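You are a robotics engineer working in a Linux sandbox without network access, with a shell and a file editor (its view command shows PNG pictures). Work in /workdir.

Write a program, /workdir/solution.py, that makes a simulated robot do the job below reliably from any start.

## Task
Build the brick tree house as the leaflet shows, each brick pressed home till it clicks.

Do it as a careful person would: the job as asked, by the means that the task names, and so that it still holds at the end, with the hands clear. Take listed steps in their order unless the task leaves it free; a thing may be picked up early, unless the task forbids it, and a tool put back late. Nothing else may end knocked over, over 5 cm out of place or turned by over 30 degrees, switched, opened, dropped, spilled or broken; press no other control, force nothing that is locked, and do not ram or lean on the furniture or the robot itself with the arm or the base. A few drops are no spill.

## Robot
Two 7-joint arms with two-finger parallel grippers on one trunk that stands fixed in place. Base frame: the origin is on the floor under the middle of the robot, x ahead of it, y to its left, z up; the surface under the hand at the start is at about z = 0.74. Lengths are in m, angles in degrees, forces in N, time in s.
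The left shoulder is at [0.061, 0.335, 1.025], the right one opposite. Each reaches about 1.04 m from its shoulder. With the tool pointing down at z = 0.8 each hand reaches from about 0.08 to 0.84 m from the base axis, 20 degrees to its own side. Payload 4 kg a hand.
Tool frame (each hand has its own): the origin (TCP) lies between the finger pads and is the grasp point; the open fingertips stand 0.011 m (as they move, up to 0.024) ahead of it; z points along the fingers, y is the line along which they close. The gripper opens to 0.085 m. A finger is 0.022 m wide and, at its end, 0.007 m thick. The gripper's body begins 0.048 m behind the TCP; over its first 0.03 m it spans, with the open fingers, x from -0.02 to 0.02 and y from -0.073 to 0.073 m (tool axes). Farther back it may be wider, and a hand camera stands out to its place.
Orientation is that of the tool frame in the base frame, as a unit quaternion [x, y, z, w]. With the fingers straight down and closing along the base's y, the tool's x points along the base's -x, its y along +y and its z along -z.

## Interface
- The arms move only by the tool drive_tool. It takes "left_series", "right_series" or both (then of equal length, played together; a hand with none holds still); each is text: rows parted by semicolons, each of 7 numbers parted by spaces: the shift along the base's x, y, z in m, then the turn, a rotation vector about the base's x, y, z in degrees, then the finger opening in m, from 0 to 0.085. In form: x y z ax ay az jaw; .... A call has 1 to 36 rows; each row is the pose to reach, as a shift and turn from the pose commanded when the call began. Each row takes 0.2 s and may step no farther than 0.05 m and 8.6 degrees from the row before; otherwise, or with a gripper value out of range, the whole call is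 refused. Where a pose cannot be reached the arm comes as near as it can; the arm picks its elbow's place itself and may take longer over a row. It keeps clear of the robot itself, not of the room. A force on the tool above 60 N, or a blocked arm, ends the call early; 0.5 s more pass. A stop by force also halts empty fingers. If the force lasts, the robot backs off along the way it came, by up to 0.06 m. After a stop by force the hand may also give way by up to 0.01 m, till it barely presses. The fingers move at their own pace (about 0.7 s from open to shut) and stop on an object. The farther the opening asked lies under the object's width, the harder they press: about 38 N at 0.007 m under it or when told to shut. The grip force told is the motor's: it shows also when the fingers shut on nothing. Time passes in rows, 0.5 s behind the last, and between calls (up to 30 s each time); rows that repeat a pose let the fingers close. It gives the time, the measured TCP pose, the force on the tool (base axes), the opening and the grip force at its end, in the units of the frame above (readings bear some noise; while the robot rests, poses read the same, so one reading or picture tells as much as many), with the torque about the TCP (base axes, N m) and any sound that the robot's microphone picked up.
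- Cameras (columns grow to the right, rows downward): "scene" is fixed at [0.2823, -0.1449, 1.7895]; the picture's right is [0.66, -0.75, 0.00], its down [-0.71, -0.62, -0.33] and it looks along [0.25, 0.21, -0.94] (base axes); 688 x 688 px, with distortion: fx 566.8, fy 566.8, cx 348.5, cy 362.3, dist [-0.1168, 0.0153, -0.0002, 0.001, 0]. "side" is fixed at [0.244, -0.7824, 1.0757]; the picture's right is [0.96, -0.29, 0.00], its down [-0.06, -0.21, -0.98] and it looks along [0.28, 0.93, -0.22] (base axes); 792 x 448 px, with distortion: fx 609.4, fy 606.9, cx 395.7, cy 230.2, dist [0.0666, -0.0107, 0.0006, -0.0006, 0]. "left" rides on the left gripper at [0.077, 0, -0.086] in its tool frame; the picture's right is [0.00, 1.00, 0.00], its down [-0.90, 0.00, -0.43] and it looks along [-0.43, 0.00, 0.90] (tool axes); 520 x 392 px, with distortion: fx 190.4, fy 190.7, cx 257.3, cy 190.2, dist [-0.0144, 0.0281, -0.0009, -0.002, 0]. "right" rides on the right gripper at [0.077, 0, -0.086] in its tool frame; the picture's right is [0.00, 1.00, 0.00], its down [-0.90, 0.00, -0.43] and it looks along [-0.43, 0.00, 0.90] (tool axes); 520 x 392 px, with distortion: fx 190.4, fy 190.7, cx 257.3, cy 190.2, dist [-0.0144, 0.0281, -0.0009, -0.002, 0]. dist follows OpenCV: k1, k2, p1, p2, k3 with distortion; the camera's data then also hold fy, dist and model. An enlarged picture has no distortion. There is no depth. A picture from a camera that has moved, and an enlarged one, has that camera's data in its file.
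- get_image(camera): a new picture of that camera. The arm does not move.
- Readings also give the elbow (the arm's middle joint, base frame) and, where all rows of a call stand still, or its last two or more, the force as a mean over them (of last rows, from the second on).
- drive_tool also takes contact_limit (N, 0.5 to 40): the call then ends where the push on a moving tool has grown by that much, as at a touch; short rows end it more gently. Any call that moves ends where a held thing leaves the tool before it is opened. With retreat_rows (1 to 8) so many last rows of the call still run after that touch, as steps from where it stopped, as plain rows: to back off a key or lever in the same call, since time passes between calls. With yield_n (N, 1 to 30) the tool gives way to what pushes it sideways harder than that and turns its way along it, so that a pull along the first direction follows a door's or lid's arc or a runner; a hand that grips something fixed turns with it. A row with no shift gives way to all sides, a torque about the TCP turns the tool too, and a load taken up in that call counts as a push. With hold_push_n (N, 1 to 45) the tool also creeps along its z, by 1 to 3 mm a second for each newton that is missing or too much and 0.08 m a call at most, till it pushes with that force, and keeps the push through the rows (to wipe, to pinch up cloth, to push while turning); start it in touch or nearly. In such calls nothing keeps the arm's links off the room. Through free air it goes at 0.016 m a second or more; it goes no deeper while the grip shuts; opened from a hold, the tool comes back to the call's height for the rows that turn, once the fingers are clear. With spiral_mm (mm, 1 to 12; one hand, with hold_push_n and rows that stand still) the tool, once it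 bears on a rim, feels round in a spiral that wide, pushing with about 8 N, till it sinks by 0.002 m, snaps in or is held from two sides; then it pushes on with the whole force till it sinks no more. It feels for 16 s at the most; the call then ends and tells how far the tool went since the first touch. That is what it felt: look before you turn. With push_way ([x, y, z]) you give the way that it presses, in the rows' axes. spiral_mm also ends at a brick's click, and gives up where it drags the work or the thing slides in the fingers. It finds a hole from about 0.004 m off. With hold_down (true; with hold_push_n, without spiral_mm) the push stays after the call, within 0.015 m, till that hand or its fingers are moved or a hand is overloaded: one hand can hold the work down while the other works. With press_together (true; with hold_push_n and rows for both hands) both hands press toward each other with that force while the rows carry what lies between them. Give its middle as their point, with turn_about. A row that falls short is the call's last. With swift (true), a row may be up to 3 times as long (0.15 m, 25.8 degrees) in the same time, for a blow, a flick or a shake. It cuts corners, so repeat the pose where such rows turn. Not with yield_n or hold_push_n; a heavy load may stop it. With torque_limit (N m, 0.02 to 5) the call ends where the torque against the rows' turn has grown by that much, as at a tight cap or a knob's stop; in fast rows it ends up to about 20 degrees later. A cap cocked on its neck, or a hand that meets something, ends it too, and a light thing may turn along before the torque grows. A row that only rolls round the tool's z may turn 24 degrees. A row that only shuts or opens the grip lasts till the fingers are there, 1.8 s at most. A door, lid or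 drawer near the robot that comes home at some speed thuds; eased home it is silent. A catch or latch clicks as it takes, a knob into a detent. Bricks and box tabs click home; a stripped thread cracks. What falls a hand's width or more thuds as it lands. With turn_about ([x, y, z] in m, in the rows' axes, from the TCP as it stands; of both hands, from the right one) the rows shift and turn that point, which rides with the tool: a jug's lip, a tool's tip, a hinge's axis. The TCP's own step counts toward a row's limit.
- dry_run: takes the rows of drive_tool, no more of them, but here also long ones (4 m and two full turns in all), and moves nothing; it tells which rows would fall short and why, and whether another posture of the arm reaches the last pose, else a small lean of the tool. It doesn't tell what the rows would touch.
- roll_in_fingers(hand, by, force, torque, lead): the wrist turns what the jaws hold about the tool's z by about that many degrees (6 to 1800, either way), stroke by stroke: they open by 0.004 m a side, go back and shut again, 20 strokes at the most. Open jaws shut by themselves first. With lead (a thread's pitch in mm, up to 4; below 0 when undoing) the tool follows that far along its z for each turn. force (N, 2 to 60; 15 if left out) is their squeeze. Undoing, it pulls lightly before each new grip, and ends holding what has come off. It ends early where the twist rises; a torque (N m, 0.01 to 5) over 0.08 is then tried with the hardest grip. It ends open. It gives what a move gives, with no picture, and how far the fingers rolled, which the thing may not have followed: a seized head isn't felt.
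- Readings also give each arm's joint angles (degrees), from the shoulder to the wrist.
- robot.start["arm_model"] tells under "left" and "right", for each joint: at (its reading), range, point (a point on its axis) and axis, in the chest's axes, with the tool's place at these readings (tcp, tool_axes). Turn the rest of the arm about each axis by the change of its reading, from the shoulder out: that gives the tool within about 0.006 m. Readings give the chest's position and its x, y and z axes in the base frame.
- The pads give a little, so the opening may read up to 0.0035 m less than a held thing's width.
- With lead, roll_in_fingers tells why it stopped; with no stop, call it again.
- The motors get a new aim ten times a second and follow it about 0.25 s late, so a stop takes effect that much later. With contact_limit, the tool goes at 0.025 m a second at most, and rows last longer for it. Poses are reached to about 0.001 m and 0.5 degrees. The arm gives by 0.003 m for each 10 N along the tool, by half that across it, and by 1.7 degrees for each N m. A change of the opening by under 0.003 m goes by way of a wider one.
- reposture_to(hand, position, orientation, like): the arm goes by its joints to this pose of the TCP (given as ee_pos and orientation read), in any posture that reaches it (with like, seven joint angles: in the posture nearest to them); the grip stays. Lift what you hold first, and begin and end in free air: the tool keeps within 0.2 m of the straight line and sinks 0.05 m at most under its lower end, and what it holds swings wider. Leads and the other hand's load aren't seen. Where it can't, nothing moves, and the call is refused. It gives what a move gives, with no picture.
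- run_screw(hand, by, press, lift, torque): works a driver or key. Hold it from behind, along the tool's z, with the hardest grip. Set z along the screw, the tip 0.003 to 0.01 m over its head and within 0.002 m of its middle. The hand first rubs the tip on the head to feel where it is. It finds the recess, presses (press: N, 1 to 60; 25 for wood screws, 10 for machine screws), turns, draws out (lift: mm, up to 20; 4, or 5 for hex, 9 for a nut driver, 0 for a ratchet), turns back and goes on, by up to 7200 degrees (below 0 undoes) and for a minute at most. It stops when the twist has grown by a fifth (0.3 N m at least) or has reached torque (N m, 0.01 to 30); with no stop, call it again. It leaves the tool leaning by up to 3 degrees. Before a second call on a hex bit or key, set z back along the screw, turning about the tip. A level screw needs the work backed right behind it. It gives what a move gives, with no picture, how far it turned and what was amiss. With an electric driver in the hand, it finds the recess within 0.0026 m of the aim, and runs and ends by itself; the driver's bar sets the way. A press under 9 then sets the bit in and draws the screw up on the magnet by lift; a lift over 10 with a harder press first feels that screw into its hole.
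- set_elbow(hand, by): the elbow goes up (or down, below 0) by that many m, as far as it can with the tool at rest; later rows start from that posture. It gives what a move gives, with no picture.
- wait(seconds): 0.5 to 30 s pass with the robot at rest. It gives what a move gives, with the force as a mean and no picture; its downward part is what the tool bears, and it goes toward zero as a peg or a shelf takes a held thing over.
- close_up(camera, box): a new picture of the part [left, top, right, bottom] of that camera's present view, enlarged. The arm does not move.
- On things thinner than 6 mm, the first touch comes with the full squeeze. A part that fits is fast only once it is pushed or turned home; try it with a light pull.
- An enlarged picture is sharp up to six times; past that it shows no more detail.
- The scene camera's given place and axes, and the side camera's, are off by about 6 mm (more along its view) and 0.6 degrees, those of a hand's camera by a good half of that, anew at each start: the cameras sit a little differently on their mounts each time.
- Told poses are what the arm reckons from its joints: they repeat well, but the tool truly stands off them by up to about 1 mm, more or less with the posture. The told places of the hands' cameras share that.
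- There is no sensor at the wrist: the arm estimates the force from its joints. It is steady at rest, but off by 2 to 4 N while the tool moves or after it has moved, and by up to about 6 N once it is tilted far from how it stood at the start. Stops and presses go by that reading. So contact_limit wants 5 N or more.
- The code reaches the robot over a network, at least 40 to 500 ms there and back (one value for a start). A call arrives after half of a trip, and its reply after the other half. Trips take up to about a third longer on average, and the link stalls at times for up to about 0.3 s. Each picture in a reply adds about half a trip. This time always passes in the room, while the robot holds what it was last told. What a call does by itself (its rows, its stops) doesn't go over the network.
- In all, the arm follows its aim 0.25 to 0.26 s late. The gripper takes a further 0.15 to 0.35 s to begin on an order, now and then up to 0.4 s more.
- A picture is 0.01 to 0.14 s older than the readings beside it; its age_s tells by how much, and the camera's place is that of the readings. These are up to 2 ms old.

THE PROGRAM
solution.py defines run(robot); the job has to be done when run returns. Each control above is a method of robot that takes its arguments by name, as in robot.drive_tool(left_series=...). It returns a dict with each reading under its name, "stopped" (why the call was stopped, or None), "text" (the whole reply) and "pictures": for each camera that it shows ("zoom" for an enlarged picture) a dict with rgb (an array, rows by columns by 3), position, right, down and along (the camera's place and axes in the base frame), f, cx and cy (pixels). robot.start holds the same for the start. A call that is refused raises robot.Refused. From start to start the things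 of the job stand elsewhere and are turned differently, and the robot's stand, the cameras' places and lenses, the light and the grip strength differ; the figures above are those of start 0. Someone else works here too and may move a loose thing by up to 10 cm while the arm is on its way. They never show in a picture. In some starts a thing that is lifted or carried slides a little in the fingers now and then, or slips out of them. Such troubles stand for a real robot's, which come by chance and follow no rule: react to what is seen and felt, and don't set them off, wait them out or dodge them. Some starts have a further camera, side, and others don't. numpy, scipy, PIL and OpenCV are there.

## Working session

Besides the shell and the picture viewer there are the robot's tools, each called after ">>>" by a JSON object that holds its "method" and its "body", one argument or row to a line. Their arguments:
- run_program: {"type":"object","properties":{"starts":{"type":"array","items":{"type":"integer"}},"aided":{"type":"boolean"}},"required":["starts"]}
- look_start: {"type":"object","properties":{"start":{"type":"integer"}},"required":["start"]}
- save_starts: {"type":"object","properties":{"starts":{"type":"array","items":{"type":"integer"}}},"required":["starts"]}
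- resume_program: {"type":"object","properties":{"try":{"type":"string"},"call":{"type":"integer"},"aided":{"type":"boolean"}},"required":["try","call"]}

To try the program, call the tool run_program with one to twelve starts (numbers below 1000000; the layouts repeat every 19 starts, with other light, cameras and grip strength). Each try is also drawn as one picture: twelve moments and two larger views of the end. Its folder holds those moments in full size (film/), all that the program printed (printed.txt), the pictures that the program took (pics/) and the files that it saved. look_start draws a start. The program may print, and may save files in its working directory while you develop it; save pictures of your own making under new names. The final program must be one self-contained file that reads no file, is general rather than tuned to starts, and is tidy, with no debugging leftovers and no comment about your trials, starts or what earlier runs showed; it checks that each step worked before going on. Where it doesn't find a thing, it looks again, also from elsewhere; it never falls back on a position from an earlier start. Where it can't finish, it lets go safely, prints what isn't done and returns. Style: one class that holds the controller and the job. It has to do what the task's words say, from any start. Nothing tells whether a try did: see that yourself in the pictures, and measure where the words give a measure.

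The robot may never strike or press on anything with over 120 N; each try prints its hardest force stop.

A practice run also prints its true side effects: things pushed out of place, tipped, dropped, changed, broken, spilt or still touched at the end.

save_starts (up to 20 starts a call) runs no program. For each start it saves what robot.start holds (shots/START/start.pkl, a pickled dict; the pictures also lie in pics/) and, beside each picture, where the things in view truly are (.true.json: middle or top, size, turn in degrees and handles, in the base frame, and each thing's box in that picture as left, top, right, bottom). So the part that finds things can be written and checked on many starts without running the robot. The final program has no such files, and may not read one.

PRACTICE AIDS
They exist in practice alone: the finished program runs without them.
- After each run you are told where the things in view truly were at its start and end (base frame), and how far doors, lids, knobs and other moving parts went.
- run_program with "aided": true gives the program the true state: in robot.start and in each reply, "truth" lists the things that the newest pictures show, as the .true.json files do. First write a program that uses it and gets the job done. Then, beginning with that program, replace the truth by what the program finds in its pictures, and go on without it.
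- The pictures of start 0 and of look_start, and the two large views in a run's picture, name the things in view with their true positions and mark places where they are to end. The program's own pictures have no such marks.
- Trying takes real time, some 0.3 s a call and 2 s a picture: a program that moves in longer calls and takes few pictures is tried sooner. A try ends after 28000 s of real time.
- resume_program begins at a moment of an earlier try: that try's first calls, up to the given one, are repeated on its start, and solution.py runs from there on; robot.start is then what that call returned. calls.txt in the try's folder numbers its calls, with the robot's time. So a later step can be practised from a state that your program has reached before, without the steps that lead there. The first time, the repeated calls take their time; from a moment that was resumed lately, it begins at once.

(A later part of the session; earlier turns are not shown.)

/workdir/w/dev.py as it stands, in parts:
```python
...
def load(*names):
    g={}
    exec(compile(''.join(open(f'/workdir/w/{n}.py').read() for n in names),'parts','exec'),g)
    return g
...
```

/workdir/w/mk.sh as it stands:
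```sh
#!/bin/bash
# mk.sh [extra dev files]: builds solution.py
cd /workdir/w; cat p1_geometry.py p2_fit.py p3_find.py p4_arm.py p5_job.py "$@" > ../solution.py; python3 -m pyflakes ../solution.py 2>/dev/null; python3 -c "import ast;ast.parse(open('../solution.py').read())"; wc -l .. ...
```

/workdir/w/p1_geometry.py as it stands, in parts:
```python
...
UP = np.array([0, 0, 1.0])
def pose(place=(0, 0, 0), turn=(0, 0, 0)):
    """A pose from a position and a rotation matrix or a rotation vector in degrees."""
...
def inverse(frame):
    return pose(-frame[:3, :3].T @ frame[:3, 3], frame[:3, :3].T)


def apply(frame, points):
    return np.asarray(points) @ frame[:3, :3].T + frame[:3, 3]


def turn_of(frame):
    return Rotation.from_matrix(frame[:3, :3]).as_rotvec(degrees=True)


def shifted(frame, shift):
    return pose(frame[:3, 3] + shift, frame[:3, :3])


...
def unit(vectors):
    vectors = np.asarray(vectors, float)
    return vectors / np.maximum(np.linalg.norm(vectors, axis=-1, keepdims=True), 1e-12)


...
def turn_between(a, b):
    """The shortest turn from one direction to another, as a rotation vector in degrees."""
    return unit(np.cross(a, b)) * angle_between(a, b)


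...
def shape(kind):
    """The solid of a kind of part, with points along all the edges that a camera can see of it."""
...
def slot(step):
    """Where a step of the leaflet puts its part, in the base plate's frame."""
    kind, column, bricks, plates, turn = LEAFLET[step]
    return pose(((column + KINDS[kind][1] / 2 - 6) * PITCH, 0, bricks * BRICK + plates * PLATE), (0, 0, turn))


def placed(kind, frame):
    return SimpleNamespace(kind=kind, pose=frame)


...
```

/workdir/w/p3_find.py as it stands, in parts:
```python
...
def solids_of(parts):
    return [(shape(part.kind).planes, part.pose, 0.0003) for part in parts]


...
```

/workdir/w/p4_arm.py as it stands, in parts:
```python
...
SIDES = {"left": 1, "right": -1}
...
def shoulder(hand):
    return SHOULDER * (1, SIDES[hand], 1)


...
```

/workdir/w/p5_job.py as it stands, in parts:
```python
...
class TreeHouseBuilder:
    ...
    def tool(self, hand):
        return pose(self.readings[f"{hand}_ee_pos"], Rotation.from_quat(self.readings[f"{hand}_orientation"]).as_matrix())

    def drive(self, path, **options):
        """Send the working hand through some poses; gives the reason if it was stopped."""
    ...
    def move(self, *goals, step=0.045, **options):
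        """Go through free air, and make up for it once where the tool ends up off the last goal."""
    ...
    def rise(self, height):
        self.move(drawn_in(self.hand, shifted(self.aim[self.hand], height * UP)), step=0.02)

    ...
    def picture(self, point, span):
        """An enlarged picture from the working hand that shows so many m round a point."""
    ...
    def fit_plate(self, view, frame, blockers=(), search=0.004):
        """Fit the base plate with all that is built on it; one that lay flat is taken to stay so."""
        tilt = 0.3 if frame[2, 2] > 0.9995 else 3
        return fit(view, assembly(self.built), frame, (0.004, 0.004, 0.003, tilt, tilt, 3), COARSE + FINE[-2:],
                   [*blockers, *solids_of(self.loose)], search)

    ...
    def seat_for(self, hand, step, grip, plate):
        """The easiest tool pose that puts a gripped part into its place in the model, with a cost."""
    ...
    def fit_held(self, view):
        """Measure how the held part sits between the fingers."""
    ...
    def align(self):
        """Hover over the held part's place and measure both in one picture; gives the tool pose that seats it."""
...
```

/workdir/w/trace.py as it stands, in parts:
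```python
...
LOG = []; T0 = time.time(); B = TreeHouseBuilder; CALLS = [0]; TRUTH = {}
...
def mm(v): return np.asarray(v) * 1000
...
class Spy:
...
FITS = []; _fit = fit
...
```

```bash
cd /workdir; cat w/p3_find.py; grep -n "press\|click\|CLICK\|TAKE\|home" runs/007_start0/trace.txt | cut -c1-210 | sed -n 1,75p
```

```text
# ---------------------------------------------------------------- finding loose parts

TABLE, BOARD = 0.740, 0.751
BOARD_HALF = np.array([0.175, 0.450])

# colour: ranges of hue, of saturation and of brightness beside the table's; glare turns brown to a pinkish grey
COLOURS = {
    "red": [((-25, 9), (0.22, 1.0), (0.15, 9))],
    "brown": [((9, 31), (0.16, 0.78), (0.03, 0.62)), ((5, 26), (0.12, 0.33), (0.5, 0.85)),
              ((-45, 21), (0.05, 0.18), (0.3, 1.0))],
    "orange": [((11, 29), (0.50, 1.0), (0.62, 9)), ((11, 29), (0.78, 1.0), (0.35, 9))],
    "yellow": [((30, 52), (0.52, 1.0), (0.35, 9))],
    "light green": [((66, 92), (0.22, 1.0), (0.20, 9))],
    "green": [((104, 160), (0.12, 1.0), (0.08, 9))],
    "blue": [((205, 250), (0.12, 1.0), (0.10, 9))],
}
COARSE = (0.002, 0.002, 0.0015, 0.001, 0.0007, 0.0005, 0.0003, 0.0003)
FINE = (0.001, 0.0007, 0.0005, 0.0003, 0.0002, 0.0002)


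def paint(view, points, grow=0.0):
    """The mask of the outline round some points, grown by so many m."""
    mask = np.zeros(view.size[::-1], np.uint8)
    hull = cv2.convexHull((project(view, points).clip(-4000, 4000) * 16).astype(np.int32))
    cv2.fillConvexPoly(mask, hull, 1, shift=4)
    if grow:
        width = max(1, round(2 * abs(grow) * pixels_per_metre(view, np.mean(points, 0))))
        cv2.polylines(mask, [hull], True, int(grow > 0), width, shift=4)
    return mask > 0


def balanced(view):
    """Hue, saturation and brightness, measured against the pale table top in the picture."""
    rgb = cv2.GaussianBlur(view.rgb, (0, 0), 0.8) + 1
    sample = rgb[::4, ::4][~view.hidden[::4, ::4]]
    ground = np.median(sample[sample.sum(1) >= np.percentile(sample.sum(1), 60)], 0)
    share = sample / ground
    pale = sample[(share.min(1) > 0.75 * share.max(1)) & (share.max(1) > 0.55) & (sample.max(1) < 250)]
    ground = np.median(pale, 0) if len(pale) > 100 else ground
    hsv = cv2.cvtColor((rgb / ground * (1, 0.97, 0.88)).astype(np.float32), cv2.COLOR_RGB2HSV)
    hsv[..., 0] = (hsv[..., 0] + 60) % 360 - 60
    return hsv


def colour_mask(hsv, colour):
    return np.any([((hsv >= np.array(ranges)[:, 0]) & (hsv <= np.array(ranges)[:, 1])).all(-1)
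                   for ranges in COLOURS[colour]], 0)


def find_board(views):
    """The pose of the building board, which is a little yellower than the table round it."""
    cell = 0.002
    axes = np.arange(0.30, 1.05, cell), np.arange(-0.65, 0.90, cell)
    grid = np.stack(np.meshgrid(*axes, [BOARD], indexing="ij"), -1)[:, :, 0]
    steps = np.zeros((2,) + grid.shape[:2], np.float32)
    for view in views:
        rgb = cv2.GaussianBlur(view.rgb, (0, 0), 1) + 4
        pale = (rgb.min(2) > 0.55 * rgb.max(2)) & (rgb.mean(2) > 70) & ~view.hidden
        tint = np.where(pale, np.log(rgb[..., :2].mean(2) / rgb[..., 2]), np.nan).astype(np.float32)
        tint = cv2.remap(tint, project(view, grid).astype(np.float32), None, cv2.INTER_LINEAR, borderValue=np.nan)
        for axis in (0, 1):
            step = sum(np.roll(tint, -k, axis) - np.roll(tint, k, axis) for k in (1, 2, 3)) / 3
            steps[axis] += np.where(np.abs(step) < 0.25, step.clip(-0.1, 0.1), 0)
    found = []
    for yaw in np.arange(-12, 12.1, 0.5):
        turn = pose((0, 0, BOARD), (0, 0, yaw))
        cells = (apply(turn, grid)[..., :2] - grid[0, 0, :2]) / cell
        middle, strength = np.zeros(3), 0.0
        for axis, half in enumerate(np.round(BOARD_HALF / cell).astype(int)):
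            step = cv2.remap(steps[axis], cells[..., ::-1].astype(np.float32), None, cv2.INTER_LINEAR).sum(1 - axis)
            gain = 2 * step[:-2 * half] - step[2 * half:]
            middle[axis], strength = axes[axis][gain.argmax()] + BOARD_HALF[axis], strength + gain.max()
        found.append((strength, turn @ pose(middle)))
    return max(found, key=lambda entry: entry[0])


@lru_cache(None)
def resting_turns(kind):
    """The ways a part may lie, in families: upright, upside down, on a side or end, propped on an edge."""
    solid = shape(kind)
    step = min(11.25, 0.25 / solid.half[0])

    def spun(tip, span, coarser=1.0):
        return [pose(turn=(0, 0, yaw)) @ pose(turn=tip) for yaw in np.arange(0, span, step * coarser)]

    families = [spun((0, 0, 0), solid.period)]
    if kind == "base plate":
        return families
    families.append(spun((0, 142 if solid.sloped else 180, 0), solid.period))
    if solid.height == BRICK:
        tips = [(90, 0, 0)] + [(0, -90, 0)] * (solid.period != 90) + [(-90, 0, 0)] * solid.sloped
        families += [spun(tip, 360) for tip in tips]
    lean = min(22, 0.55 / solid.half[0])
    families.append([pose(turn=lean * np.array([np.cos(way), np.sin(way), 0])) @ turn
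                     for way in np.radians(np.arange(0, 360, 45)) for turn in spun((0, 0, 0), solid.period, 1.4)])
    return families


def outline_guesses(view, kind, evidence, pixel):
    """For each way of lying, the poses whose outlines best cover a patch of colour near a pixel.

    evidence is 1 where the picture has the colour, -1 where it has not and 0 where that is unknown.
    """
    solid = shape(kind)
    shrink = min(1.0, 700 / pixels_per_metre(view, unproject(view, pixel, BOARD)))
    border = round(2.4 * solid.half[0] * 700) + 12
    small = cv2.resize(evidence, None, fx=shrink, fy=shrink, interpolation=cv2.INTER_AREA)
    small = cv2.copyMakeBorder(small, *[2 * border] * 4, cv2.BORDER_CONSTANT, value=0)
    middle = np.round(pixel * shrink).astype(int) + 2 * border
    window = small[middle[1] - border:middle[1] + border + 1, middle[0] - border:middle[0] + border + 1]
    guesses = []
    for family in resting_turns(kind):
        ranked = []
        for turn in family:
            points = apply(turn, solid.outline - solid.centre)
            height = BOARD - 0.003 - points[:, 2].min()
            outline = (project(view, points + unproject(view, pixel, height)) - pixel) * shrink
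            half = min(int(np.abs(outline).max()) + 5, border)
            inside, around = np.zeros((2, 2 * half + 1, 2 * half + 1), np.uint8)
            hull = cv2.convexHull(((outline + half) * 16).astype(np.int32))
            cv2.polylines(around, [hull], True, 1, 7, shift=4)
            cv2.fillConvexPoly(inside, hull, 1, shift=4)
            template = np.where(inside, 1, -1.0 * around).astype(np.float32)
            _, value, _, at = cv2.minMaxLoc(cv2.matchTemplate(window, template, cv2.TM_CCORR))
            spot = (middle - border + at + half + 0.5 - 2 * border) / shrink - 0.5
            ranked.append((value / np.abs(template).sum(),
                           shifted(turn, unproject(view, spot, height) - apply(turn, solid.centre))))
        ranked.sort(key=lambda entry: -entry[0])
        guesses += ranked[:2 + len(family) // 15]
    return [(value, kind, frame) for value, frame in guesses]


def solids_of(parts):
    return [(shape(part.kind).planes, part.pose, 0.0003) for part in parts]


def share_seen(view, kind, frame, blockers):
    """How much of a part's upper outline lies open to the camera."""
    points = apply(frame, shape(kind).outline)
    points = points[points[:, 2] >= min(points[:, 2].min() + 0.003, points[:, 2].max())]
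    seen = in_picture(view, project(view, points))
    seen[seen] = ~view.hidden[tuple(project(view, points[seen]).astype(int).T[::-1])]
    for planes, place, shrink in blockers:
        seen &= ~behind_solid(apply(inverse(place), view.camera[:3, 3]), apply(inverse(place), points), planes, shrink)
    return float(seen.mean())


def sighting(view, kind, frame, blockers, search=0.003, play=(8, 8, 8)):
    """Fit a loose part from a rough pose. Its merit is 0 where it can't be that part."""
    solid = shape(kind)
    found = fit(view, [(kind, np.eye(4))], frame, (0.008, 0.008, 0.008, *play), COARSE, blockers, search)
    outline = apply(found.pose, solid.outline)
    inside = paint(view, outline)
    around = paint(view, outline, 0.005) & ~inside
    shown = {colour: mask[inside].sum() for colour, mask in view.masks.items()}
    spill = view.masks[solid.colour][around].sum() / max(around.sum(), 1)
    possible = (TABLE - 0.014 < outline[:, 2].min() < BOARD + 0.16
                and shown[solid.colour] > max(0.25 * (inside & ~view.hidden).sum(), 0.7 * max(shown.values())))
    usual = 1.0 if found.pose[2, 2] > 0.8 else 0.93
    return SimpleNamespace(kind=kind, pose=found.pose, merit=found.score * (1 - 0.7 * spill) * possible * usual,
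                           seen=share_seen(view, kind, found.pose, blockers), mask=inside)


def polished(view, part, blockers):
    """A weak fit may have caught the wrong edges: tip it every way and fit again while that helps."""
    while part.merit < 0.66 and part.seen > 0.9 and part.kind != "base plate":
        middle = pose(shape(part.kind).centre)
        best = max((sighting(view, part.kind, part.pose @ middle @ pose(turn=turn) @ inverse(middle), blockers)
                    for turn in 14 * np.r_[np.eye(3), -np.eye(3)]), key=lambda other: other.merit)
        if best.merit < part.merit + 0.02:
            break
        part = best
    return part


def levelled(view, part, blockers):
    """A tilt is hard to tell from straight above: take a part to lie flat unless that fits far worse."""
    middle = pose(shape(part.kind).centre)
    frame = part.pose @ middle
    upward = np.abs(frame[2, :3]).argmax() == np.arange(3)
    axis = frame[:3, :3] @ (upward * np.sign(frame[2, :3]))
    frame[:3, :3] = pose(turn=turn_between(axis, UP))[:3, :3] @ frame[:3, :3]
    flat = sighting(view, part.kind, frame @ inverse(middle), blockers, play=np.where(upward, 8, 0.02))
    if flat.merit < 0.74 * part.merit:
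        return part
    flat.merit = max(flat.merit, part.merit)
    return flat


def recognise(view, known, colours=tuple(COLOURS)):
    """The loose parts in a picture other than the known ones, and (size, place) of all patches of colour."""
    found, patches, masks = [], [], view.masks
    covered = view.hidden.copy()
    for part in known:
        area = paint(view, apply(part.pose, shape(part.kind).outline), 0.003)
        covered |= area & masks["green"] if part.kind == "base plate" else area
    for colour in colours:
        others = np.any([mask for name, mask in masks.items() if name != colour], 0)
        tried = np.zeros_like(covered)
        while True:
            mask = cv2.morphologyEx((masks[colour] & ~covered).astype(np.uint8), cv2.MORPH_OPEN, np.ones((2, 2)))
            mask = cv2.morphologyEx(mask, cv2.MORPH_CLOSE, np.ones((7, 7)))
            _, labels, stats, middles = cv2.connectedComponentsWithStats(mask & ~tried)
            if len(stats) < 2 or stats[1:, cv2.CC_STAT_AREA].max() < 100:
                break
            largest = 1 + stats[1:, cv2.CC_STAT_AREA].argmax()
            patch, place = labels == largest, unproject(view, middles[largest], BOARD)
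            area = patch.sum() / pixels_per_metre(view, place) ** 2
            patches.append((area, place))
            evidence = np.where(mask, 1, np.where(covered | others, 0, -1)).astype(np.float32)
            guesses = [guess for kind in KINDS if KINDS[kind][0] == colour
                       and 0.15 < area / (4 * shape(kind).half[:2].prod()) < 6
                       and length(place - view.camera[:3, 3]) < 0.8
                       for guess in outline_guesses(view, kind, evidence, middles[largest])]
            least = max([0.25] + [value - 0.2 for value, _, _ in guesses])
            blockers = solids_of(known + found)
            parts = [sighting(view, kind, frame, blockers) for value, kind, frame in guesses if value > least]
            parts = sorted((part for part in parts if part.merit > 0.2), key=lambda part: -part.merit)
            parts = [polished(view, part, blockers) for part in parts[:2 if parts and parts[0].merit < 0.66 else 1]]
            parts = [part for part in parts if part.merit > 0.3 and (part.mask & patch & ~covered).sum() > 80]
            if parts:
                found.append(levelled(view, max(parts, key=lambda part: part.merit), blockers))
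                covered |= cv2.dilate(found[-1].mask.astype(np.uint8), np.ones((5, 5))) > 0
            else:
                tried |= patch
    return found, patches


def lies_flat(part):
    return np.abs(part.pose[2, :3]).max() > np.cos(np.radians(1.5))


def over(point, part, margin):
    """Whether a point stands within a margin of a part, as seen from above."""
    return bool(np.linalg.norm((skin_of([part]) - point)[:, :2], axis=1).min() < margin)


def same_place(a, b):
    return (abs(lowest(a.kind, a.pose) - lowest(b.kind, b.pose)) < 0.018
            and (over(centre_of(a), b, 0.008) or over(centre_of(b), a, 0.008)))
32:   90 c38   TAKE brown 2x2@[684 -64 761] tilt0 yaw70 m0.85 right lean 0 gripcost 0.0 cost 0.3 open 0.048 SEAT 0
36:  102 c44     press seat [589.3 -27.8 788.1]
37:  104 c45      drive press right to [589.3 -27.8 795.6] err [-0.1 -0.1  0.1] 0.3deg F [0.8, 0.1, 0.0] T [0.14, 0.07, 0.02] w 0.0315  []
38:  106 c46      drive press right to [589.3 -27.8 783.6] err [0.6 0.4 8.7] 0.1deg F [-2.5, -2.1, 14.7] T [-0.04, 0.19, -0.1] w 0.0315  []
39:  107 c47      drive press right to [589.3 -27.8 780.3] err [ 0.7  0.5 12. ] 0.1deg F [-4.1, -2.6, 19.5] T [-0.18, 0.2, -0.13] w 0.0315  []
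40:  108 c48      drive press right to [589.3 -27.8 776.7] err [ 0.7  0.5 15.6] 0.1deg F [-5.8, -3.7, 24.2] T [-0.21, 0.2, -0.08] w 0.0315  []
41:  109 c49      drive press right to [589.3 -27.8 792.3] err [-0.4  0.  -0.4] 0.2deg F [0.1, 0.8, -0.4] T [-0.08, 0.09, -0.03] w 0.0315  []
42:  109 c49     !! NO CLICK
46:  111 c52     press seat [588.7 -27.9 788.2]
47:  114 c53      drive press right to [588.7 -27.9 795.7] err [ 0.6 -0.2  0.1] 0.3deg F [-0.7, 0.2, 0.2] T [0.0, -0.01, -0.05] w 0.0315  []
48:  116 c54      drive press right to [588.4 -27.7 783.7] err [0.7 0.  7.6] 0.5deg F [-2.2, -1.9, 11.1] T [0.14, 0.0, 0.03] w 0.0315  []
49:  116 c55      drive press right to [588.4 -27.7 780.4] err [0.9 0.1 8. ] 0.4deg F [-2.4, -1.5, 12.8] T [0.1, -0.01, 0.03] w 0.0315  []
50:  118 c56      drive press right to [588.4 -27.7 776.8] err [ 1.   0.1 11.5] 0.5deg F [-4.0, -2.3, 18.1] T [0.07, 0.09, 0.05] w 0.0315  ['heard: click']
51:  119 c57      drive press right to [588.4 -27.7 788.3] err [ 0.6 -0.9  0.5] 0.2deg F [0.1, -0.2, 1.3] T [0.11, -0.03, -0.01] w 0.0315  []
52:  119 c57     clicked
53:  123 c61     pic 18 sits_home right [589. -28. 768.] 0.15
55:  123 c61     home 0 score 0.68 [-0.1 -0.   0.5] [-0.2  1.2  0.3] real 149 cpu 26
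60:  138 c67   TAKE brown 2x2@[615 408 761] tilt0 yaw62 m0.84 left lean 0 gripcost 0.0 cost 0.2 open 0.048 SEAT 1
64:  148 c73     press seat [596.1  66.6 788. ]
65:  150 c74      drive press left to [596.1  66.6 795.5] err [ 0.3 -0.   0.5] 0.3deg F [-3.1, 0.7, -0.3] T [-0.02, -0.47, 0.04] w 0.0315  []
66:  152 c75      drive press left to [595.9  66.6 783.5] err [ 1.1 -0.3  8.8] 0.4deg F [-5.5, 1.9, 12.6] T [-0.03, -0.19, 0.01] w 0.0315  []
67:  153 c76      drive press left to [595.9  66.6 780.2] err [ 1.2 -0.4 12. ] 0.5deg F [-7.6, 3.1, 18.1] T [-0.06, -0.09, -0.04] w 0.0315  []
68:  154 c77      drive press left to [595.9  66.6 776.6] err [ 1.4 -0.5 15.4] 0.4deg F [-8.8, 4.6, 22.4] T [0.01, -0.11, 0.03] w 0.0315  []
69:  155 c78      drive press left to [595.9  66.6 792. ] err [-0.2 -0.3 -0.4] 0.3deg F [-1.7, 0.6, -0.7] T [-0.01, -0.23, 0.01] w 0.0315  []
70:  155 c78     !! NO CLICK
74:  157 c81     press seat [595.8  65.9 788. ]
75:  160 c82      drive press left to [595.8  65.9 795.5] err [0.4 0.3 0.2] 0.3deg F [-2.2, -0.4, 0.5] T [0.12, -0.33, -0.12] w 0.0315  []
76:  162 c83      drive press left to [595.5  65.7 783.5] err [ 1.2 -0.5  8.6] 0.3deg F [-3.7, 1.9, 11.3] T [0.07, -0.1, -0.1] w 0.0315  []
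77:  162 c84      drive press left to [595.5  65.7 780.2] err [ 1.3 -0.6 11.9] 0.3deg F [-6.1, 3.2, 16.2] T [0.08, -0.07, -0.09] w 0.0315  []
78:  164 c85      drive press left to [595.5  65.7 776.6] err [ 1.6 -0.7 15.4] 0.3deg F [-8.3, 4.5, 22.1] T [0.1, -0.06, -0.1] w 0.0315  []
79:  165 c86      drive press left to [595.5  65.7 792. ] err [-0.1 -0.6  0. ] 0.3deg F [-2.1, 0.7, -1.0] T [-0.01, -0.41, -0.11] w 0.0315  []
80:  165 c86     !! NO CLICK
84:  167 c89     press seat [596.   65.3 788.5]
85:  169 c90      drive press left to [596.   65.3 796. ] err [ 0.1 -0.4 -0.1] 0.2deg F [-0.9, 0.2, -0.7] T [0.01, -0.18, -0.06] w 0.0315  []
86:  171 c91      drive press left to [596.   65.5 784. ] err [ 0.9 -0.8  7.7] 0.4deg F [-4.4, 1.4, 13.0] T [0.15, -0.01, -0.03] w 0.0315  []
87:  172 c92      drive press left to [596.   65.5 780.7] err [ 0.9 -0.8 11. ] 0.4deg F [-6.6, 2.4, 17.7] T [0.14, -0.06, -0.03] w 0.0315  []
88:  173 c93      drive press left to [596.   65.5 777.1] err [ 1.2 -0.9 14.5] 0.4deg F [-8.2, 2.7, 22.6] T [0.29, 0.0, -0.03] w 0.0315  []
89:  174 c94      drive press left to [596.   65.5 791.6] err [ 0.2 -0.1 -0.2] 0.2deg F [-1.1, 0.9, 1.0] T [-0.07, -0.17, 0.0] w 0.0315  []
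90:  174 c94     !! NO CLICK
94:  176 c97     press seat [596.3  65.  788.2]
95:  179 c98      drive press left to [596.3  65.  795.7] err [-0.  -0.5  0.2] 0.2deg F [-2.0, 0.9, -0.1] T [-0.09, -0.36, -0.09] w 0.0315  []
96:  181 c99      drive press left to [596.3  65.3 783.7] err [ 0.7 -0.9  8. ] 0.2deg F [-5.9, 2.6, 13.6] T [-0.18, -0.28, -0.2] w 0.0315  []
97:  182 c100     drive press left to [596.3  65.3 780.4] err [ 0.7 -0.9 11.2] 0.3deg F [-7.2, 3.5, 18.2] T [-0.14, -0.19, -0.25] w 0.0315  []
98:  183 c101     drive press left to [596.3  65.3 776.8] err [ 1.1 -1.1 14.8] 0.2deg F [-8.6, 4.6, 23.2] T [-0.12, -0.02, -0.26] w 0.0315  []
99:  184 c102     drive press left to [596.3  65.3 791.6] err [ 0.3 -0.2 -0.2] 0.3deg F [-1.9, 1.6, -0.3] T [-0.31, -0.27, -0.15] w 0.0315  []
100:  184 c102    !! NO CLICK
103:  196 c110  TAKE brown 2x2@[521 394 761] tilt0 yaw26 m0.87 left lean 0 gripcost 0.0 cost 0.3 open 0.048 SEAT 1
107:  207 c116    press seat [596.8  65.8 787.9]
108:  209 c117     drive press left to [596.8  65.8 795.4] err [0.5 0.1 0.5] 0.3deg F [-1.5, 0.5, 0.4] T [-0.02, -0.16, -0.04] w 0.0315  []
109:  211 c118     drive press left to [596.4  65.7 783.4] err [ 1.5 -0.4  8.5] 0.2deg F [-4.2, 1.8, 12.3] T [0.23, -0.11, 0.02] w 0.0315  []
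110:  212 c119     drive press left to [596.4  65.7 780.1] err [ 1.5 -0.5 11.8] 0.3deg F [-6.0, 2.9, 18.1] T [0.27, 0.02, 0.06] w 0.0315  []
111:  213 c120     drive press left to [596.4  65.7 776.5] err [ 1.6 -0.5 15.3] 0.2deg F [-8.3, 3.3, 23.6] T [0.39, 0.01, 0.09] w 0.0315  []
112:  215 c121     drive press left to [596.4  65.7 791.8] err [-0.2 -0.3  0.1] 0.2deg F [-1.8, 0.0, -0.4] T [0.09, -0.21, 0.07] w 0.0315  []
113:  215 c121    !! NO CLICK
117:  217 c124    press seat [597.   65.6 788.2]
118:  219 c125     drive press left to [597.   65.6 795.7] err [ 0.1 -0.5  0.4] 0.3deg F [-2.1, -0.4, -0.8] T [0.17, -0.24, 0.05] w 0.0315  []
119:  221 c126     drive press left to [597.   66.  783.7] err [ 1.2 -0.4  8.4] 0.3deg F [-4.4, 0.7, 12.1] T [0.0, 0.04, -0.1] w 0.0315  []
120:  222 c127     drive press left to [597.   66.  780.4] err [ 1.3 -0.5 11.6] 0.4deg F [-5.7, 2.1, 16.4] T [-0.03, 0.12, -0.1] w 0.0315  []
121:  223 c128     drive press left to [597.   66.  776.8] err [ 1.4 -0.6 15.1] 0.3deg F [-6.5, 4.1, 22.8] T [0.02, 0.26, -0.15] w 0.0315  []
122:  224 c129     drive press left to [597.   66.  791.9] err [-0.3 -1.2 -0.1] 0.3deg F [-0.3, 0.9, -0.5] T [-0.1, -0.08, -0.09] w 0.0315  []
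123:  224 c129    !! NO CLICK
127:  226 c132    press seat [597.5  65.5 788. ]
128:  229 c133     drive press left to [597.5  65.5 795.5] err [-0.1  0.   0.3] 0.2deg F [-1.1, 0.7, 0.6] T [0.01, -0.06, -0.09] w 0.0315  []
129:  231 c134     drive press left to [597.5  65.5 783.5] err [ 0.9 -0.7  8.2] 0.3deg F [-5.5, 3.6, 13.8] T [-0.16, -0.14, -0.16] w 0.0315  []
130:  232 c135     drive press left to [597.5  65.5 780.2] err [ 1.  -0.7 11.5] 0.3deg F [-6.5, 4.1, 18.2] T [-0.21, -0.07, -0.14] w 0.0315  []
131:  233 c136     drive press left to [597.5  65.5 776.6] err [ 1.1 -0.8 15.1] 0.3deg F [-8.6, 5.2, 24.2] T [-0.15, -0.02, -0.16] w 0.0315  []
132:  234 c137     drive press left to [597.5  65.5 791.7] err [ 0.1  0.3 -0.2] 0.3deg F [-2.5, 2.5, 0.1] T [-0.31, -0.41, -0.14] w 0.0315  []
133:  234 c137    !! NO CLICK
137:  236 c140    press seat [597.3  65.4 788.3]
138:  238 c141     drive press left to [597.3  65.4 795.8] err [ 0.2 -0.6  0.7] 0.2deg F [-1.8, 0.0, 0.1] T [-0.02, -0.26, -0.05] w 0.0315  []
139:  240 c142     drive press left to [597.2  65.7 783.8] err [ 0.6 -1.2  8.2] 0.1deg F [-5.2, 2.4, 10.6] T [0.11, -0.16, -0.03] w 0.0315  []
140:  241 c143     drive press left to [597.2  65.7 780.5] err [ 0.6 -1.2 11.4] 0.2deg F [-6.8, 3.3, 15.5] T [0.14, -0.09, 0.0] w 0.0315  []
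141:  242 c144     drive press left to [597.2  65.7 776.9] err [ 0.8 -1.3 15. ] 0.2deg F [-9.2, 4.4, 21.5] T [0.21, -0.06, 0.02] w 0.0315  []
142:  244 c145     drive press left to [597.2  65.7 791.9] err [-0.1 -0.1 -0.3] 0.1deg F [-1.8, 2.6, -1.5] T [-0.25, -0.29, -0.04] w 0.0315  []
143:  244 c145    !! NO CLICK
```

```bash
cd /workdir; ls runs runs/007_start0 | head -40; sed -n 66,76p runs/007_start0/calls.txt | cut -c1-160; cd w; python3 - <<'E'
import pickle
L=pickle.load(open('../runs/007_start0/log.pkl','rb'))
for i,l in enumerate(L[:30]): print(i,l['tag'],l['call'],l['hand'],l['built'], l['held'] and l['held']['kind'])
l=L[20]
print(l['truth'])
E
```

```text
runs:
002_start0
003_start0
004_start0
005_start0
006_start12
006_start20
006_start25
006_start3
006_start8
006_start9
007_start0

runs/007_start0:
calls.txt
film
film.png
log.pkl
pics
printed.txt
solution.py
trace.txt
66 138.0 s drive_tool
67 138.1 s close_up
68 140.0 s drive_tool
69 142.2 s drive_tool
70 143.4 s drive_tool
71 144.6 s drive_tool
72 147.6 s drive_tool
73 147.7 s close_up
74 149.8 s drive_tool
75 151.8 s drive_tool
76 152.8 s drive_tool
0 survey 4 right 0 None
1 survey 6 right 0 None
2 survey 8 right 0 None
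3 survey 10 right 0 None
4 survey 13 left 0 None
5 survey 15 left 0 None
6 survey 17 left 0 None
7 survey 19 left 0 None
8 calibrate 21 left 0 None
9 calibrate 23 left 0 None
10 calibrate 25 left 0 None
11 calibrate 30 right 0 None
12 calibrate 32 right 0 None
13 calibrate 34 right 0 None
14 find_plate 36 right 0 None
15 inspect 38 right 0 None
16 align 44 right 0 brown 2x2
17 align 52 right 0 brown 2x2
18 sits_home 61 right 0 None
19 take_stock 63 right 1 None
20 inspect 67 left 1 None
21 align 73 left 1 brown 2x2
22 align 81 left 1 brown 2x2
23 align 89 left 1 brown 2x2
24 align 97 left 1 brown 2x2
25 inspect 110 left 1 None
26 align 116 left 1 brown 2x2
27 align 124 left 1 brown 2x2
28 align 132 left 1 brown 2x2
29 align 140 left 1 brown 2x2
[{'name': 'green base plate', 'centre': [0.592, 0.02, 0.756], 'size': [0.192, 0.096, 0.011], 'yaw': -95.0, 'tilt': 0, 'foot_top_z': [0.751, 0.762]}, {'name': 'brown two-by-two brick', 'centre': [0.615, 0.409, 0.763], 'size': [0.032, 0.032, 0.023], 'yaw': -118.0, 'tilt': 0, 'foot_top_z': [0.751, 0.774]}, {'name': 'brown two-by-two brick', 'centre': [0.521, 0.395, 0.763], 'size': [0.032, 0.032, 0.023], 'yaw': 26.0, 'tilt': 0, 'foot_top_z': [0.751, 0.774]}, {'name': 'brown two-by-two brick', 'centre': [0.588, -0.028, 0.769], 'size': [0.032, 0.032, 0.023], 'yaw': -5.0, 'tilt': 1, 'foot_top_z': [0.757, 0.781]}, {'name': 'brown two-by-two brick', 'centre': [0.784, 0.284, 0.763], 'size': [0.032, 0.032, 0.023], 'yaw': 0.0, 'tilt': 0, 'foot_top_z': [0.751, 0.774]}, {'name': 'orange two-by-eight building plate', 'centre': [0.746, 0.138, 0.756], 'size': [0.128, 0.032, 0.011], 'yaw': 82.0, 'tilt': 0, 'foot_top_z': [0.751, 0.762]}, {'name': 'red two-by-four brick', 'centre': [0.758, -0.038, 0.763], 'size': [0.064, 0.032, 0.023], 'yaw': -17.0,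 'tilt': 0, 'foot_top_z': [0.751, 0.774]}, {'name': 'brown two-by-two brick', 'centre': [0.826, 0.34, 0.763], 'size': [0.032, 0.032, 0.023], 'yaw': -21.0, 'tilt': 0, 'foot_top_z': [0.751, 0.774]}, {'name': 'yellow two-by-two brick', 'centre': [0.527, 0.175, 0.763], 'size': [0.032, 0.032, 0.023], 'yaw': -106.0, 'tilt': 0, 'foot_top_z': [0.751, 0.774]}, {'name': 'red two-by-two brick', 'centre': [0.462, -0.192, 0.752], 'size': [0.032, 0.032, 0.023], 'yaw': -148.0, 'tilt': 0, 'foot_top_z': [0.74, 0.763]}, {'name': 'brown two-by-two brick', 'centre': [0.462, 0.322, 0.752], 'size': [0.032, 0.032, 0.023], 'yaw': 13.0, 'tilt': 0, 'foot_top_z': [0.74, 0.763]}, {'name': 'blue two-by-two sloped brick', 'centre': [0.597, 0.162, 0.763], 'size': [0.032, 0.032, 0.023], 'yaw': -147.0, 'tilt': 0, 'foot_top_z': [0.751, 0.774]}, {'name': 'blue two-by-two sloped brick', 'centre': [0.467, 0.022, 0.757], 'size': [0.032, 0.032, 0.023], 'yaw': -90.0, 'tilt': 21, 'foot_top_z': [0.74, 0.773]}, {'name': 'green two-by-six brick', 'centre': [0.741, 0.029, 0.763], 'size': [0.096, 0.032, 0.023], 'yaw': -10.0, 'tilt': 0, 'foot_top_z': [0.751, 0.774]}, {'name': 'light green two-by-four brick', 'centre': [0.569, -0.19, 0.763], 'size': [0.064, 0.032, 0.023], 'yaw': -140.0, 'tilt': 0, 'foot_top_z': [0.751, 0.774]}, {'name': 'green two-by-two brick', 'centre': [0.491, -0.055, 0.763], 'size': [0.032, 0.032, 0.023], 'yaw': 63.0, 'tilt': 0, 'foot_top_z': [0.751, 0.774]}]
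```

```bash
cd /workdir/w; cat > ex.py <<'E'

def restore(robot, run_dir, index):
    L = pickle.load(open('/workdir/runs/%s/log.pkl' % run_dir, 'rb')); l = L[index]
    st0 = pickle.load(open('/workdir/shots/%d/start.pkl' % (int(run_dir.split('start')[1]) % 19), 'rb'))
    class R: start = st0
    b = B(R); b.robot = Spy(robot)
    if 'left_ee_pos' in robot.start: b.readings = robot.start
    else: b.readings = b.robot.wait(seconds=0.5)
    b.aim = {h: b.tool(h) for h in SIDES}
    b.hand = l['hand']; b.offset = l['offsets']; b.board = l['board']; b.built = l['built']
    b.plate = placed('base plate', l['plate']); b.loose = [placed(k, p) for k, p in l['loose']]
    b.held = l['held'] and SimpleNamespace(**l['held'])
    if b.held: b.jaw[b.hand] = b.held.width - 0.009
    return b
def finish(b):
    pickle.dump(LOG, open('log.pkl', 'wb')); print('real %.0f cpu %.0f sim %.0f pics %d calls %d' % (time.time() - T0, time.process_time(), b.readings['clock'], len(LOG), CALLS[0]))
E
cat > e1.py <<'E'

def run(robot):
    b = restore(robot, '007_start0', 21); h = b.hand
    seat = b.align()
    print('seat', mm(seat[:3, 3]))
    for dy in (-1.5, -1, -0.5, 0, 0.5, 1, 1.5):
        line = []
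        for dx in (-1.5, -1, -0.5, 0, 0.5, 1, 1.5):
            s = shifted(seat, np.array([dx, dy, 0]) / 1000)
            up = shifted(s, 0.006 * UP); dn = shifted(s, 0.002 * UP)
            b.drive([shifted(b.aim[h], (up - b.aim[h])[2, 3] * UP), up, up, shifted(s, 0.004 * UP), dn, dn])
            e = mm((b.tool(h) - seat)[:3, 3])
            line.append('%5.1f%5.1f%5.1f' % tuple(e))
        print('%4.1f |' % dy, ' |'.join(line), b.readings[h + '_force'])
    b.rise(0.03)
    seat2 = b.align()
    print('seat', mm(seat2[:3, 3]))
    finish(b)
E
./mk.sh trace.py ex.py e1.py; ls ../shots/0
```

```text
1571 ../solution.py
pics
start.pkl
```

>>> {"method": "resume_program", "body": {
  "try": "007_start0",
  "call": 72
}}

```text
start 0: the program ran to its end; ended at 240 s after 54 calls; force stops 0; side effects: treehouse is still touched; picture: runs/008_start0/film.png
truly, at the start (base frame, m): green base plate middle [0.593, 0.019, 0.756], turned -95.0 degrees; brown two-by-two brick middle [0.615, 0.409, 0.763], turned -118.0 degrees; brown two-by-two brick middle [0.521, 0.395, 0.763], turned 26.0 degrees; brown two-by-two brick middle [0.683, -0.064, 0.763], turned -110.0 degrees; brown two-by-two brick middle [0.784, 0.284, 0.763], turned 0.0 degrees; orange two-by-eight building plate middle [0.746, 0.138, 0.756], turned 82.0 degrees; red two-by-four brick middle [0.758, -0.038, 0.763], turned -17.0 degrees; brown two-by-two brick middle [0.826, 0.34, 0.763], turned -21.0 degrees; yellow two-by-two brick middle [0.527, 0.175, 0.763], turned -106.0 degrees; red two-by-two brick middle [0.462, -0.192, 0.752], turned -148.0 degrees; brown two-by-two brick middle [0.462, 0.322, 0.752], turned 13.0 degrees; blue two-by-two sloped brick middle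 [0.597, 0.162, 0.763], turned -147.0 degrees; blue two-by-two sloped brick middle [0.467, 0.022, 0.757], turned -90.0 degrees; green two-by-six brick middle [0.741, 0.029, 0.763], turned -10.0 degrees; light green two-by-four brick middle [0.569, -0.19, 0.763], turned -140.0 degrees; green two-by-two brick middle [0.491, -0.055, 0.763], turned 63.0 degrees
truly, at the end (base frame, m): green base plate middle [0.592, 0.021, 0.756], turned -95.0 degrees; brown two-by-two brick middle [0.596, 0.067, 0.8], turned 175.0 degrees; brown two-by-two brick middle [0.521, 0.395, 0.763], turned 26.0 degrees; brown two-by-two brick middle [0.588, -0.027, 0.769], turned -5.0 degrees; brown two-by-two brick middle [0.784, 0.284, 0.763], turned 0.0 degrees; orange two-by-eight building plate middle [0.746, 0.138, 0.756], turned 82.0 degrees; red two-by-four brick middle [0.758, -0.038, 0.763], turned -17.0 degrees; brown two-by-two brick middle [0.826, 0.34, 0.763], turned -21.0 degrees; yellow two-by-two brick middle [0.527, 0.175, 0.763], turned -106.0 degrees; red two-by-two brick middle [0.462, -0.192, 0.752], turned -148.0 degrees; brown two-by-two brick middle [0.462, 0.322, 0.752], turned 13.0 degrees; blue two-by-two sloped brick middle [0.597, 0.162, 0.763], turned -147.0 degrees; blue two-by-two sloped brick middle [0.467, 0.022, 0.757], turned -90.0 degrees; green two-by-six brick middle [0.741, 0.029, 0.763], turned -10.0 degrees; light green two-by-four brick middle [0.569, -0.19, 0.763], turned -140.0 degrees; green two-by-two brick middle [0.491, -0.055, 0.763], turned 63.0 degrees
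seat [596.2  66.4 788.3]
-1.5 |  -1.3 -1.4  3.9 | -0.7 -2.1  3.9 | -0.3 -2.0  3.9 |  0.1 -1.3  4.0 |  0.6 -1.7  4.0 |  0.8 -1.0  3.9 |  1.4 -2.0  3.8 [-1.5, 1.3, 1.2]
-1.0 |  -1.0 -0.9  3.7 | -1.0 -0.9  3.8 | -0.5 -0.6  3.8 | -0.3 -0.7  3.9 |  0.7 -0.6  4.0 |  1.0 -0.8  4.0 |  1.3 -1.0  3.9 [-0.7, 0.1, 3.1]
-0.5 |  -1.4 -0.3  3.9 | -1.2 -0.4  3.9 | -0.6 -0.3  3.8 | -0.3 -0.4  3.9 |  0.7 -0.3  3.7 |  1.1 -0.7  3.7 |  1.4 -0.4  3.9 [-1.9, 0.5, 1.6]
 0.0 |  -1.6 -0.5  3.7 | -0.4  0.4  3.3 | -0.4 -0.0  3.8 |  0.5  0.1  4.0 |  0.6  0.1  4.0 |  1.0  0.5  3.6 |  1.6 -0.0  3.8 [-1.5, 1.9, 0.6]
 0.5 |  -1.5  0.5  3.2 | -1.1  0.4  3.8 |  0.0  0.6  3.9 |  0.2  0.5  3.9 |  0.5  0.6  3.8 |  1.5  0.6  3.8 |  1.8  0.5  3.8 [-2.3, -1.1, 0.9]
 1.0 |  -1.2  1.4  3.3 | -0.9  1.4  3.9 | -0.5  1.0  3.9 |  0.2  1.4  3.8 |  0.4  1.0  3.8 |  1.0  1.4  3.8 |  1.4  0.9  3.8 [-1.4, 1.3, 1.7]
 1.5 |  -1.4  1.7  3.1 | -1.1  1.5  3.3 | -0.7  1.4  3.2 |  0.2  1.5  3.4 |  0.2  1.5  3.8 |  0.7  1.6  3.8 |  2.0  1.5  4.0 [-0.5, 0.7, 1.8]
seat [595.5  67.9 788.2]
real 325 cpu 1 sim 240 pics 2 calls 54
```

```bash
cd /workdir/w; cat > e2.py <<'E'

def show(b, seat, tag):
    h = b.hand; R = b.readings
    print(tag, 't%.1f' % R['clock'], mm((b.tool(h) - seat)[:3, 3]), turn_of(b.tool(h) @ inverse(seat)), 'F', R[h + '_force'], 'T', R[h + '_wrist_torque'], R.get('heard'), R['stopped'])
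def run(robot):
    b = restore(robot, '007_start0', 21); h = b.hand
    seat = b.align(); p0 = b.plate.pose.copy()
    print('seat', mm(seat[:3, 3]))
    up = shifted(seat, 0.006 * UP)
    b.move(up); show(b, seat, 'up')
    b.drive([shifted(seat, 0.003 * UP)] * 2); show(b, seat, 'touch')
    b.drive([b.aim[h]] * 3, hold_push_n=22, spiral_mm=3); show(b, seat, 'spiral')
    print(b.readings['text'][:900])
    b.aim[h] = b.tool(h); b.drive([b.aim[h]] * 2); show(b, seat, 'rest')
    view = b.picture(apply(seat, (0.01, 0, 0.035)), 0.116)
    held = b.fit_held(view); pl = b.fit_plate(view, b.plate.pose, solids_of([held]))
    print('plate moved', mm((pl.pose - p0)[:3, 3]), turn_of(pl.pose @ inverse(p0)), pl.score)
    d = inverse(pl.pose @ slot(b.built)) @ held.pose; print('held in slot', mm(d[:3, 3]), turn_of(d))
    finish(b)
E
./mk.sh trace.py ex.py e2.py
```

```text
1572 ../solution.py
```

>>> {"method": "resume_program", "body": {
  "try": "007_start0",
  "call": 72
}}

```text
start 0: the program ran to its end; ended at 169 s after 7 calls; force stops 0; side effects: treehouse is still touched; picture: runs/009_start0/film.png
truly, at the start (base frame, m): green base plate middle [0.593, 0.019, 0.756], turned -95.0 degrees; brown two-by-two brick middle [0.615, 0.409, 0.763], turned -118.0 degrees; brown two-by-two brick middle [0.521, 0.395, 0.763], turned 26.0 degrees; brown two-by-two brick middle [0.683, -0.064, 0.763], turned -110.0 degrees; brown two-by-two brick middle [0.784, 0.284, 0.763], turned 0.0 degrees; orange two-by-eight building plate middle [0.746, 0.138, 0.756], turned 82.0 degrees; red two-by-four brick middle [0.758, -0.038, 0.763], turned -17.0 degrees; brown two-by-two brick middle [0.826, 0.34, 0.763], turned -21.0 degrees; yellow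 two-by-two brick middle [0.527, 0.175, 0.763], turned -106.0 degrees; red two-by-two brick middle [0.462, -0.192, 0.752], turned -148.0 degrees; brown two-by-two brick middle [0.462, 0.322, 0.752], turned 13.0 degrees; blue two-by-two sloped brick middle [0.597, 0.162, 0.763], turned -147.0 degrees; blue two-by-two sloped brick middle [0.467, 0.022, 0.757], turned -90.0 degrees; green two-by-six brick middle [0.741, 0.029, 0.763], turned -10.0 degrees; light green two-by-four brick middle [0.569, -0.19, 0.763], turned -140.0 degrees; green two-by-two brick middle [0.491, -0.055, 0.763], turned 63.0 degrees
truly, at the end (base frame, m): green base plate middle [0.589, 0.02, 0.756], turned -98.0 degrees; brown two-by-two brick middle [0.595, 0.068, 0.769], turned 173.0 degrees; brown two-by-two brick middle [0.521, 0.395, 0.763], turned 26.0 degrees; brown two-by-two brick middle [0.583, -0.027, 0.769], turned -8.0 degrees; brown two-by-two brick middle [0.784, 0.284, 0.763], turned 0.0 degrees; orange two-by-eight building plate middle [0.746, 0.138, 0.756], turned 82.0 degrees; red two-by-four brick middle [0.758, -0.038, 0.763], turned -17.0 degrees; brown two-by-two brick middle [0.826, 0.34, 0.763], turned -21.0 degrees; yellow two-by-two brick middle [0.527, 0.175, 0.763], turned -106.0 degrees; red two-by-two brick middle [0.462, -0.192, 0.752], turned -148.0 degrees; brown two-by-two brick middle [0.462, 0.322, 0.752], turned 13.0 degrees; blue two-by-two sloped brick middle [0.597, 0.162, 0.763], turned -147.0 degrees; blue two-by-two sloped brick middle [0.467, 0.022, 0.757], turned -90.0 degrees; green two-by-six brick middle [0.741, 0.029, 0.763], turned -10.0 degrees; light green two-by-four brick middle [0.569, -0.19, 0.763], turned -140.0 degrees; green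 two-by-two brick middle [0.491, -0.055, 0.763], turned 63.0 degrees
seat [596.2  66.4 788.4]
up t150.2 [-0.4  0.4  6.5] [-0.4 -0.1  0.2] F [-3.4, 1.6, -0.6] T [-0.05, -0.43, 0.07] None None
touch t151.4 [0.  0.2 3.4] [-0.4 -0.1  0.2] F [-3.5, 0.0, 2.0] T [0.22, -0.48, 0.03] None None
spiral t167.4 [-1.   1.5 -0.4] [-0.4 -0.1 -2.6] F [-2.1, -1.4, 0.1] T [0.53, -0.27, 0.02] click stopped in row 3 (left hand): it sank and bears again, or is held from two sides; the commanded pose is now the measured one
clock: 167.4
left_ee_pos: [0.5952, 0.0679, 0.788]
left_orientation: [-0.66, 0.751, -0.001, 0.0]
left_force: [-2.1, -1.4, 0.1]
left_mean force: [-2.53, 0.55, 7.64]
left_wrist_torque: [0.53, -0.27, 0.02]
left_grip_width: 0.0315
left_gripper_force: 30.8
left_joint angles: [26.8, 53.2, 1.7, 71.6, -1.7, 55.1, 72.6]
left_elbow: [0.3631, 0.1831, 1.2769]
right_ee_pos: [0.36, -0.5003, 1.0199]
right_orientation: [0.644, 0.765, -0.001, -0.002]
right_force: [0.4, -0.6, 0.8]
right_mean force: [0.39, -0.71, 0.42]
right_wrist_torque: [0.08, 0.05, -0.03]
right_grip_width: 0.0853
right_gripper_force: 0.1
right_joint angles: [-86.8, 39.7, -97.1, 102.3, 39.4, 85.3, 83.3]
right_elbow: [0.062, -0.594, 1.3521]
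left joints allow a turn about the tool's z of: [140.0, -280.0]
the left tool went since the first touch: [-0.0013, 0.0013, -0.003]
chest position: [0.0002, -0.0, 1.0247]
chest axes: [[1.0, 0.0, -0.0001
rest t168.4 [-0.8  1.4 -0.4] [-0.4 -0.1 -2.6] F [-2.4, -1.2, 0.7] T [0.51, -0.29, -0.04] None None
plate moved [-2.9  0.9  0.2] [-0.  -0.1 -2.9] 0.8491505142277119
held in slot [ 0.3  0.  -0.2] [ -0.5   0.5 -89.6]
real 45 cpu 1 sim 168 pics 2 calls 7
```

```bash
cd /workdir/w; cat >> ex.py <<'E'
def show(b, seat, tag):
    h = b.hand; R = b.readings
    print(tag, 't%.1f' % R['clock'], mm((b.tool(h) - seat)[:3, 3]), turn_of(b.tool(h) @ inverse(seat)), 'F', R[h + '_force'], 'T', R[h + '_wrist_torque'], R.get('heard') or '', (R['stopped'] or '')[:100])
def measure(b, seat, p0):
    view = b.picture(apply(seat, (0.01, 0, 0.035)), 0.10 + shape(b.held.kind).half[0])
    t0 = b.held.tool.copy()
    held = b.fit_held(view); pl = b.fit_plate(view, b.plate.pose, solids_of([held])); b.plate.pose = pl.pose
    s = pl.pose @ slot(b.built); r = turn_of(held.pose @ inverse(s)); 
    tilt = turn_between(s[:3, 2], held.pose[:3, 2]); yaw = np.degrees(np.arctan2(*(inverse(s) @ held.pose)[1::-1, 0]))
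    print('      slot moved', mm((s - p0 @ slot(b.built))[:3, 3]).round(2), '%.1f' % turn_of(pl.pose @ inverse(p0))[2], '| brick off slot', ' '.join('%.2f' % v for v in mm((held.pose - s)[:3, 3])), 'tilt', tilt[:2], 'yaw %.1f' % ((yaw + 45) % 90 - 45), 'scores %.2f %.2f' % (pl.score, FITS[-1].rim))
E
cat > e3.py <<'E'

def run(robot):
    b = restore(robot, '007_start0', 21); h = b.hand
    seat = b.align(); p0 = b.plate.pose.copy()
    print('seat', mm(seat[:3, 3]))
    up = shifted(seat, 0.0055 * UP)
    b.move(up); show(b, seat, 'up'); measure(b, seat, p0)
    seat = b.seat_for(h, b.built, b.held, b.plate.pose).tool; up = shifted(seat, 0.0055 * UP)
    print('seat', mm(seat[:3, 3]))
    aim = up
    for i in range(6):
        b.drive([aim]); show(b, seat, 'fix')
        e = b.tool(h); aim = pose((aim + up - e)[:3, 3], (up @ inverse(e) @ aim)[:3, :3])
    measure(b, seat, p0)
    out = unit((seat[:3, 3] - shoulder(h)) * (1, 1, 0)); a0 = b.aim[h]
    for d in (1, 2, 3, 4, 6, 8, 10, 12, 14, 16, 18, 20):
        b.drive([shifted(a0, -0.001 * d * UP - out * 0.001 * 0.15 * max(0, d - 1.5))]); show(b, seat, 'down %d' % d)
        if d in (3, 8, 14, 20): measure(b, seat, p0)
    finish(b)
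E
./mk.sh trace.py ex.py e3.py
```

```text
1582 ../solution.py
```

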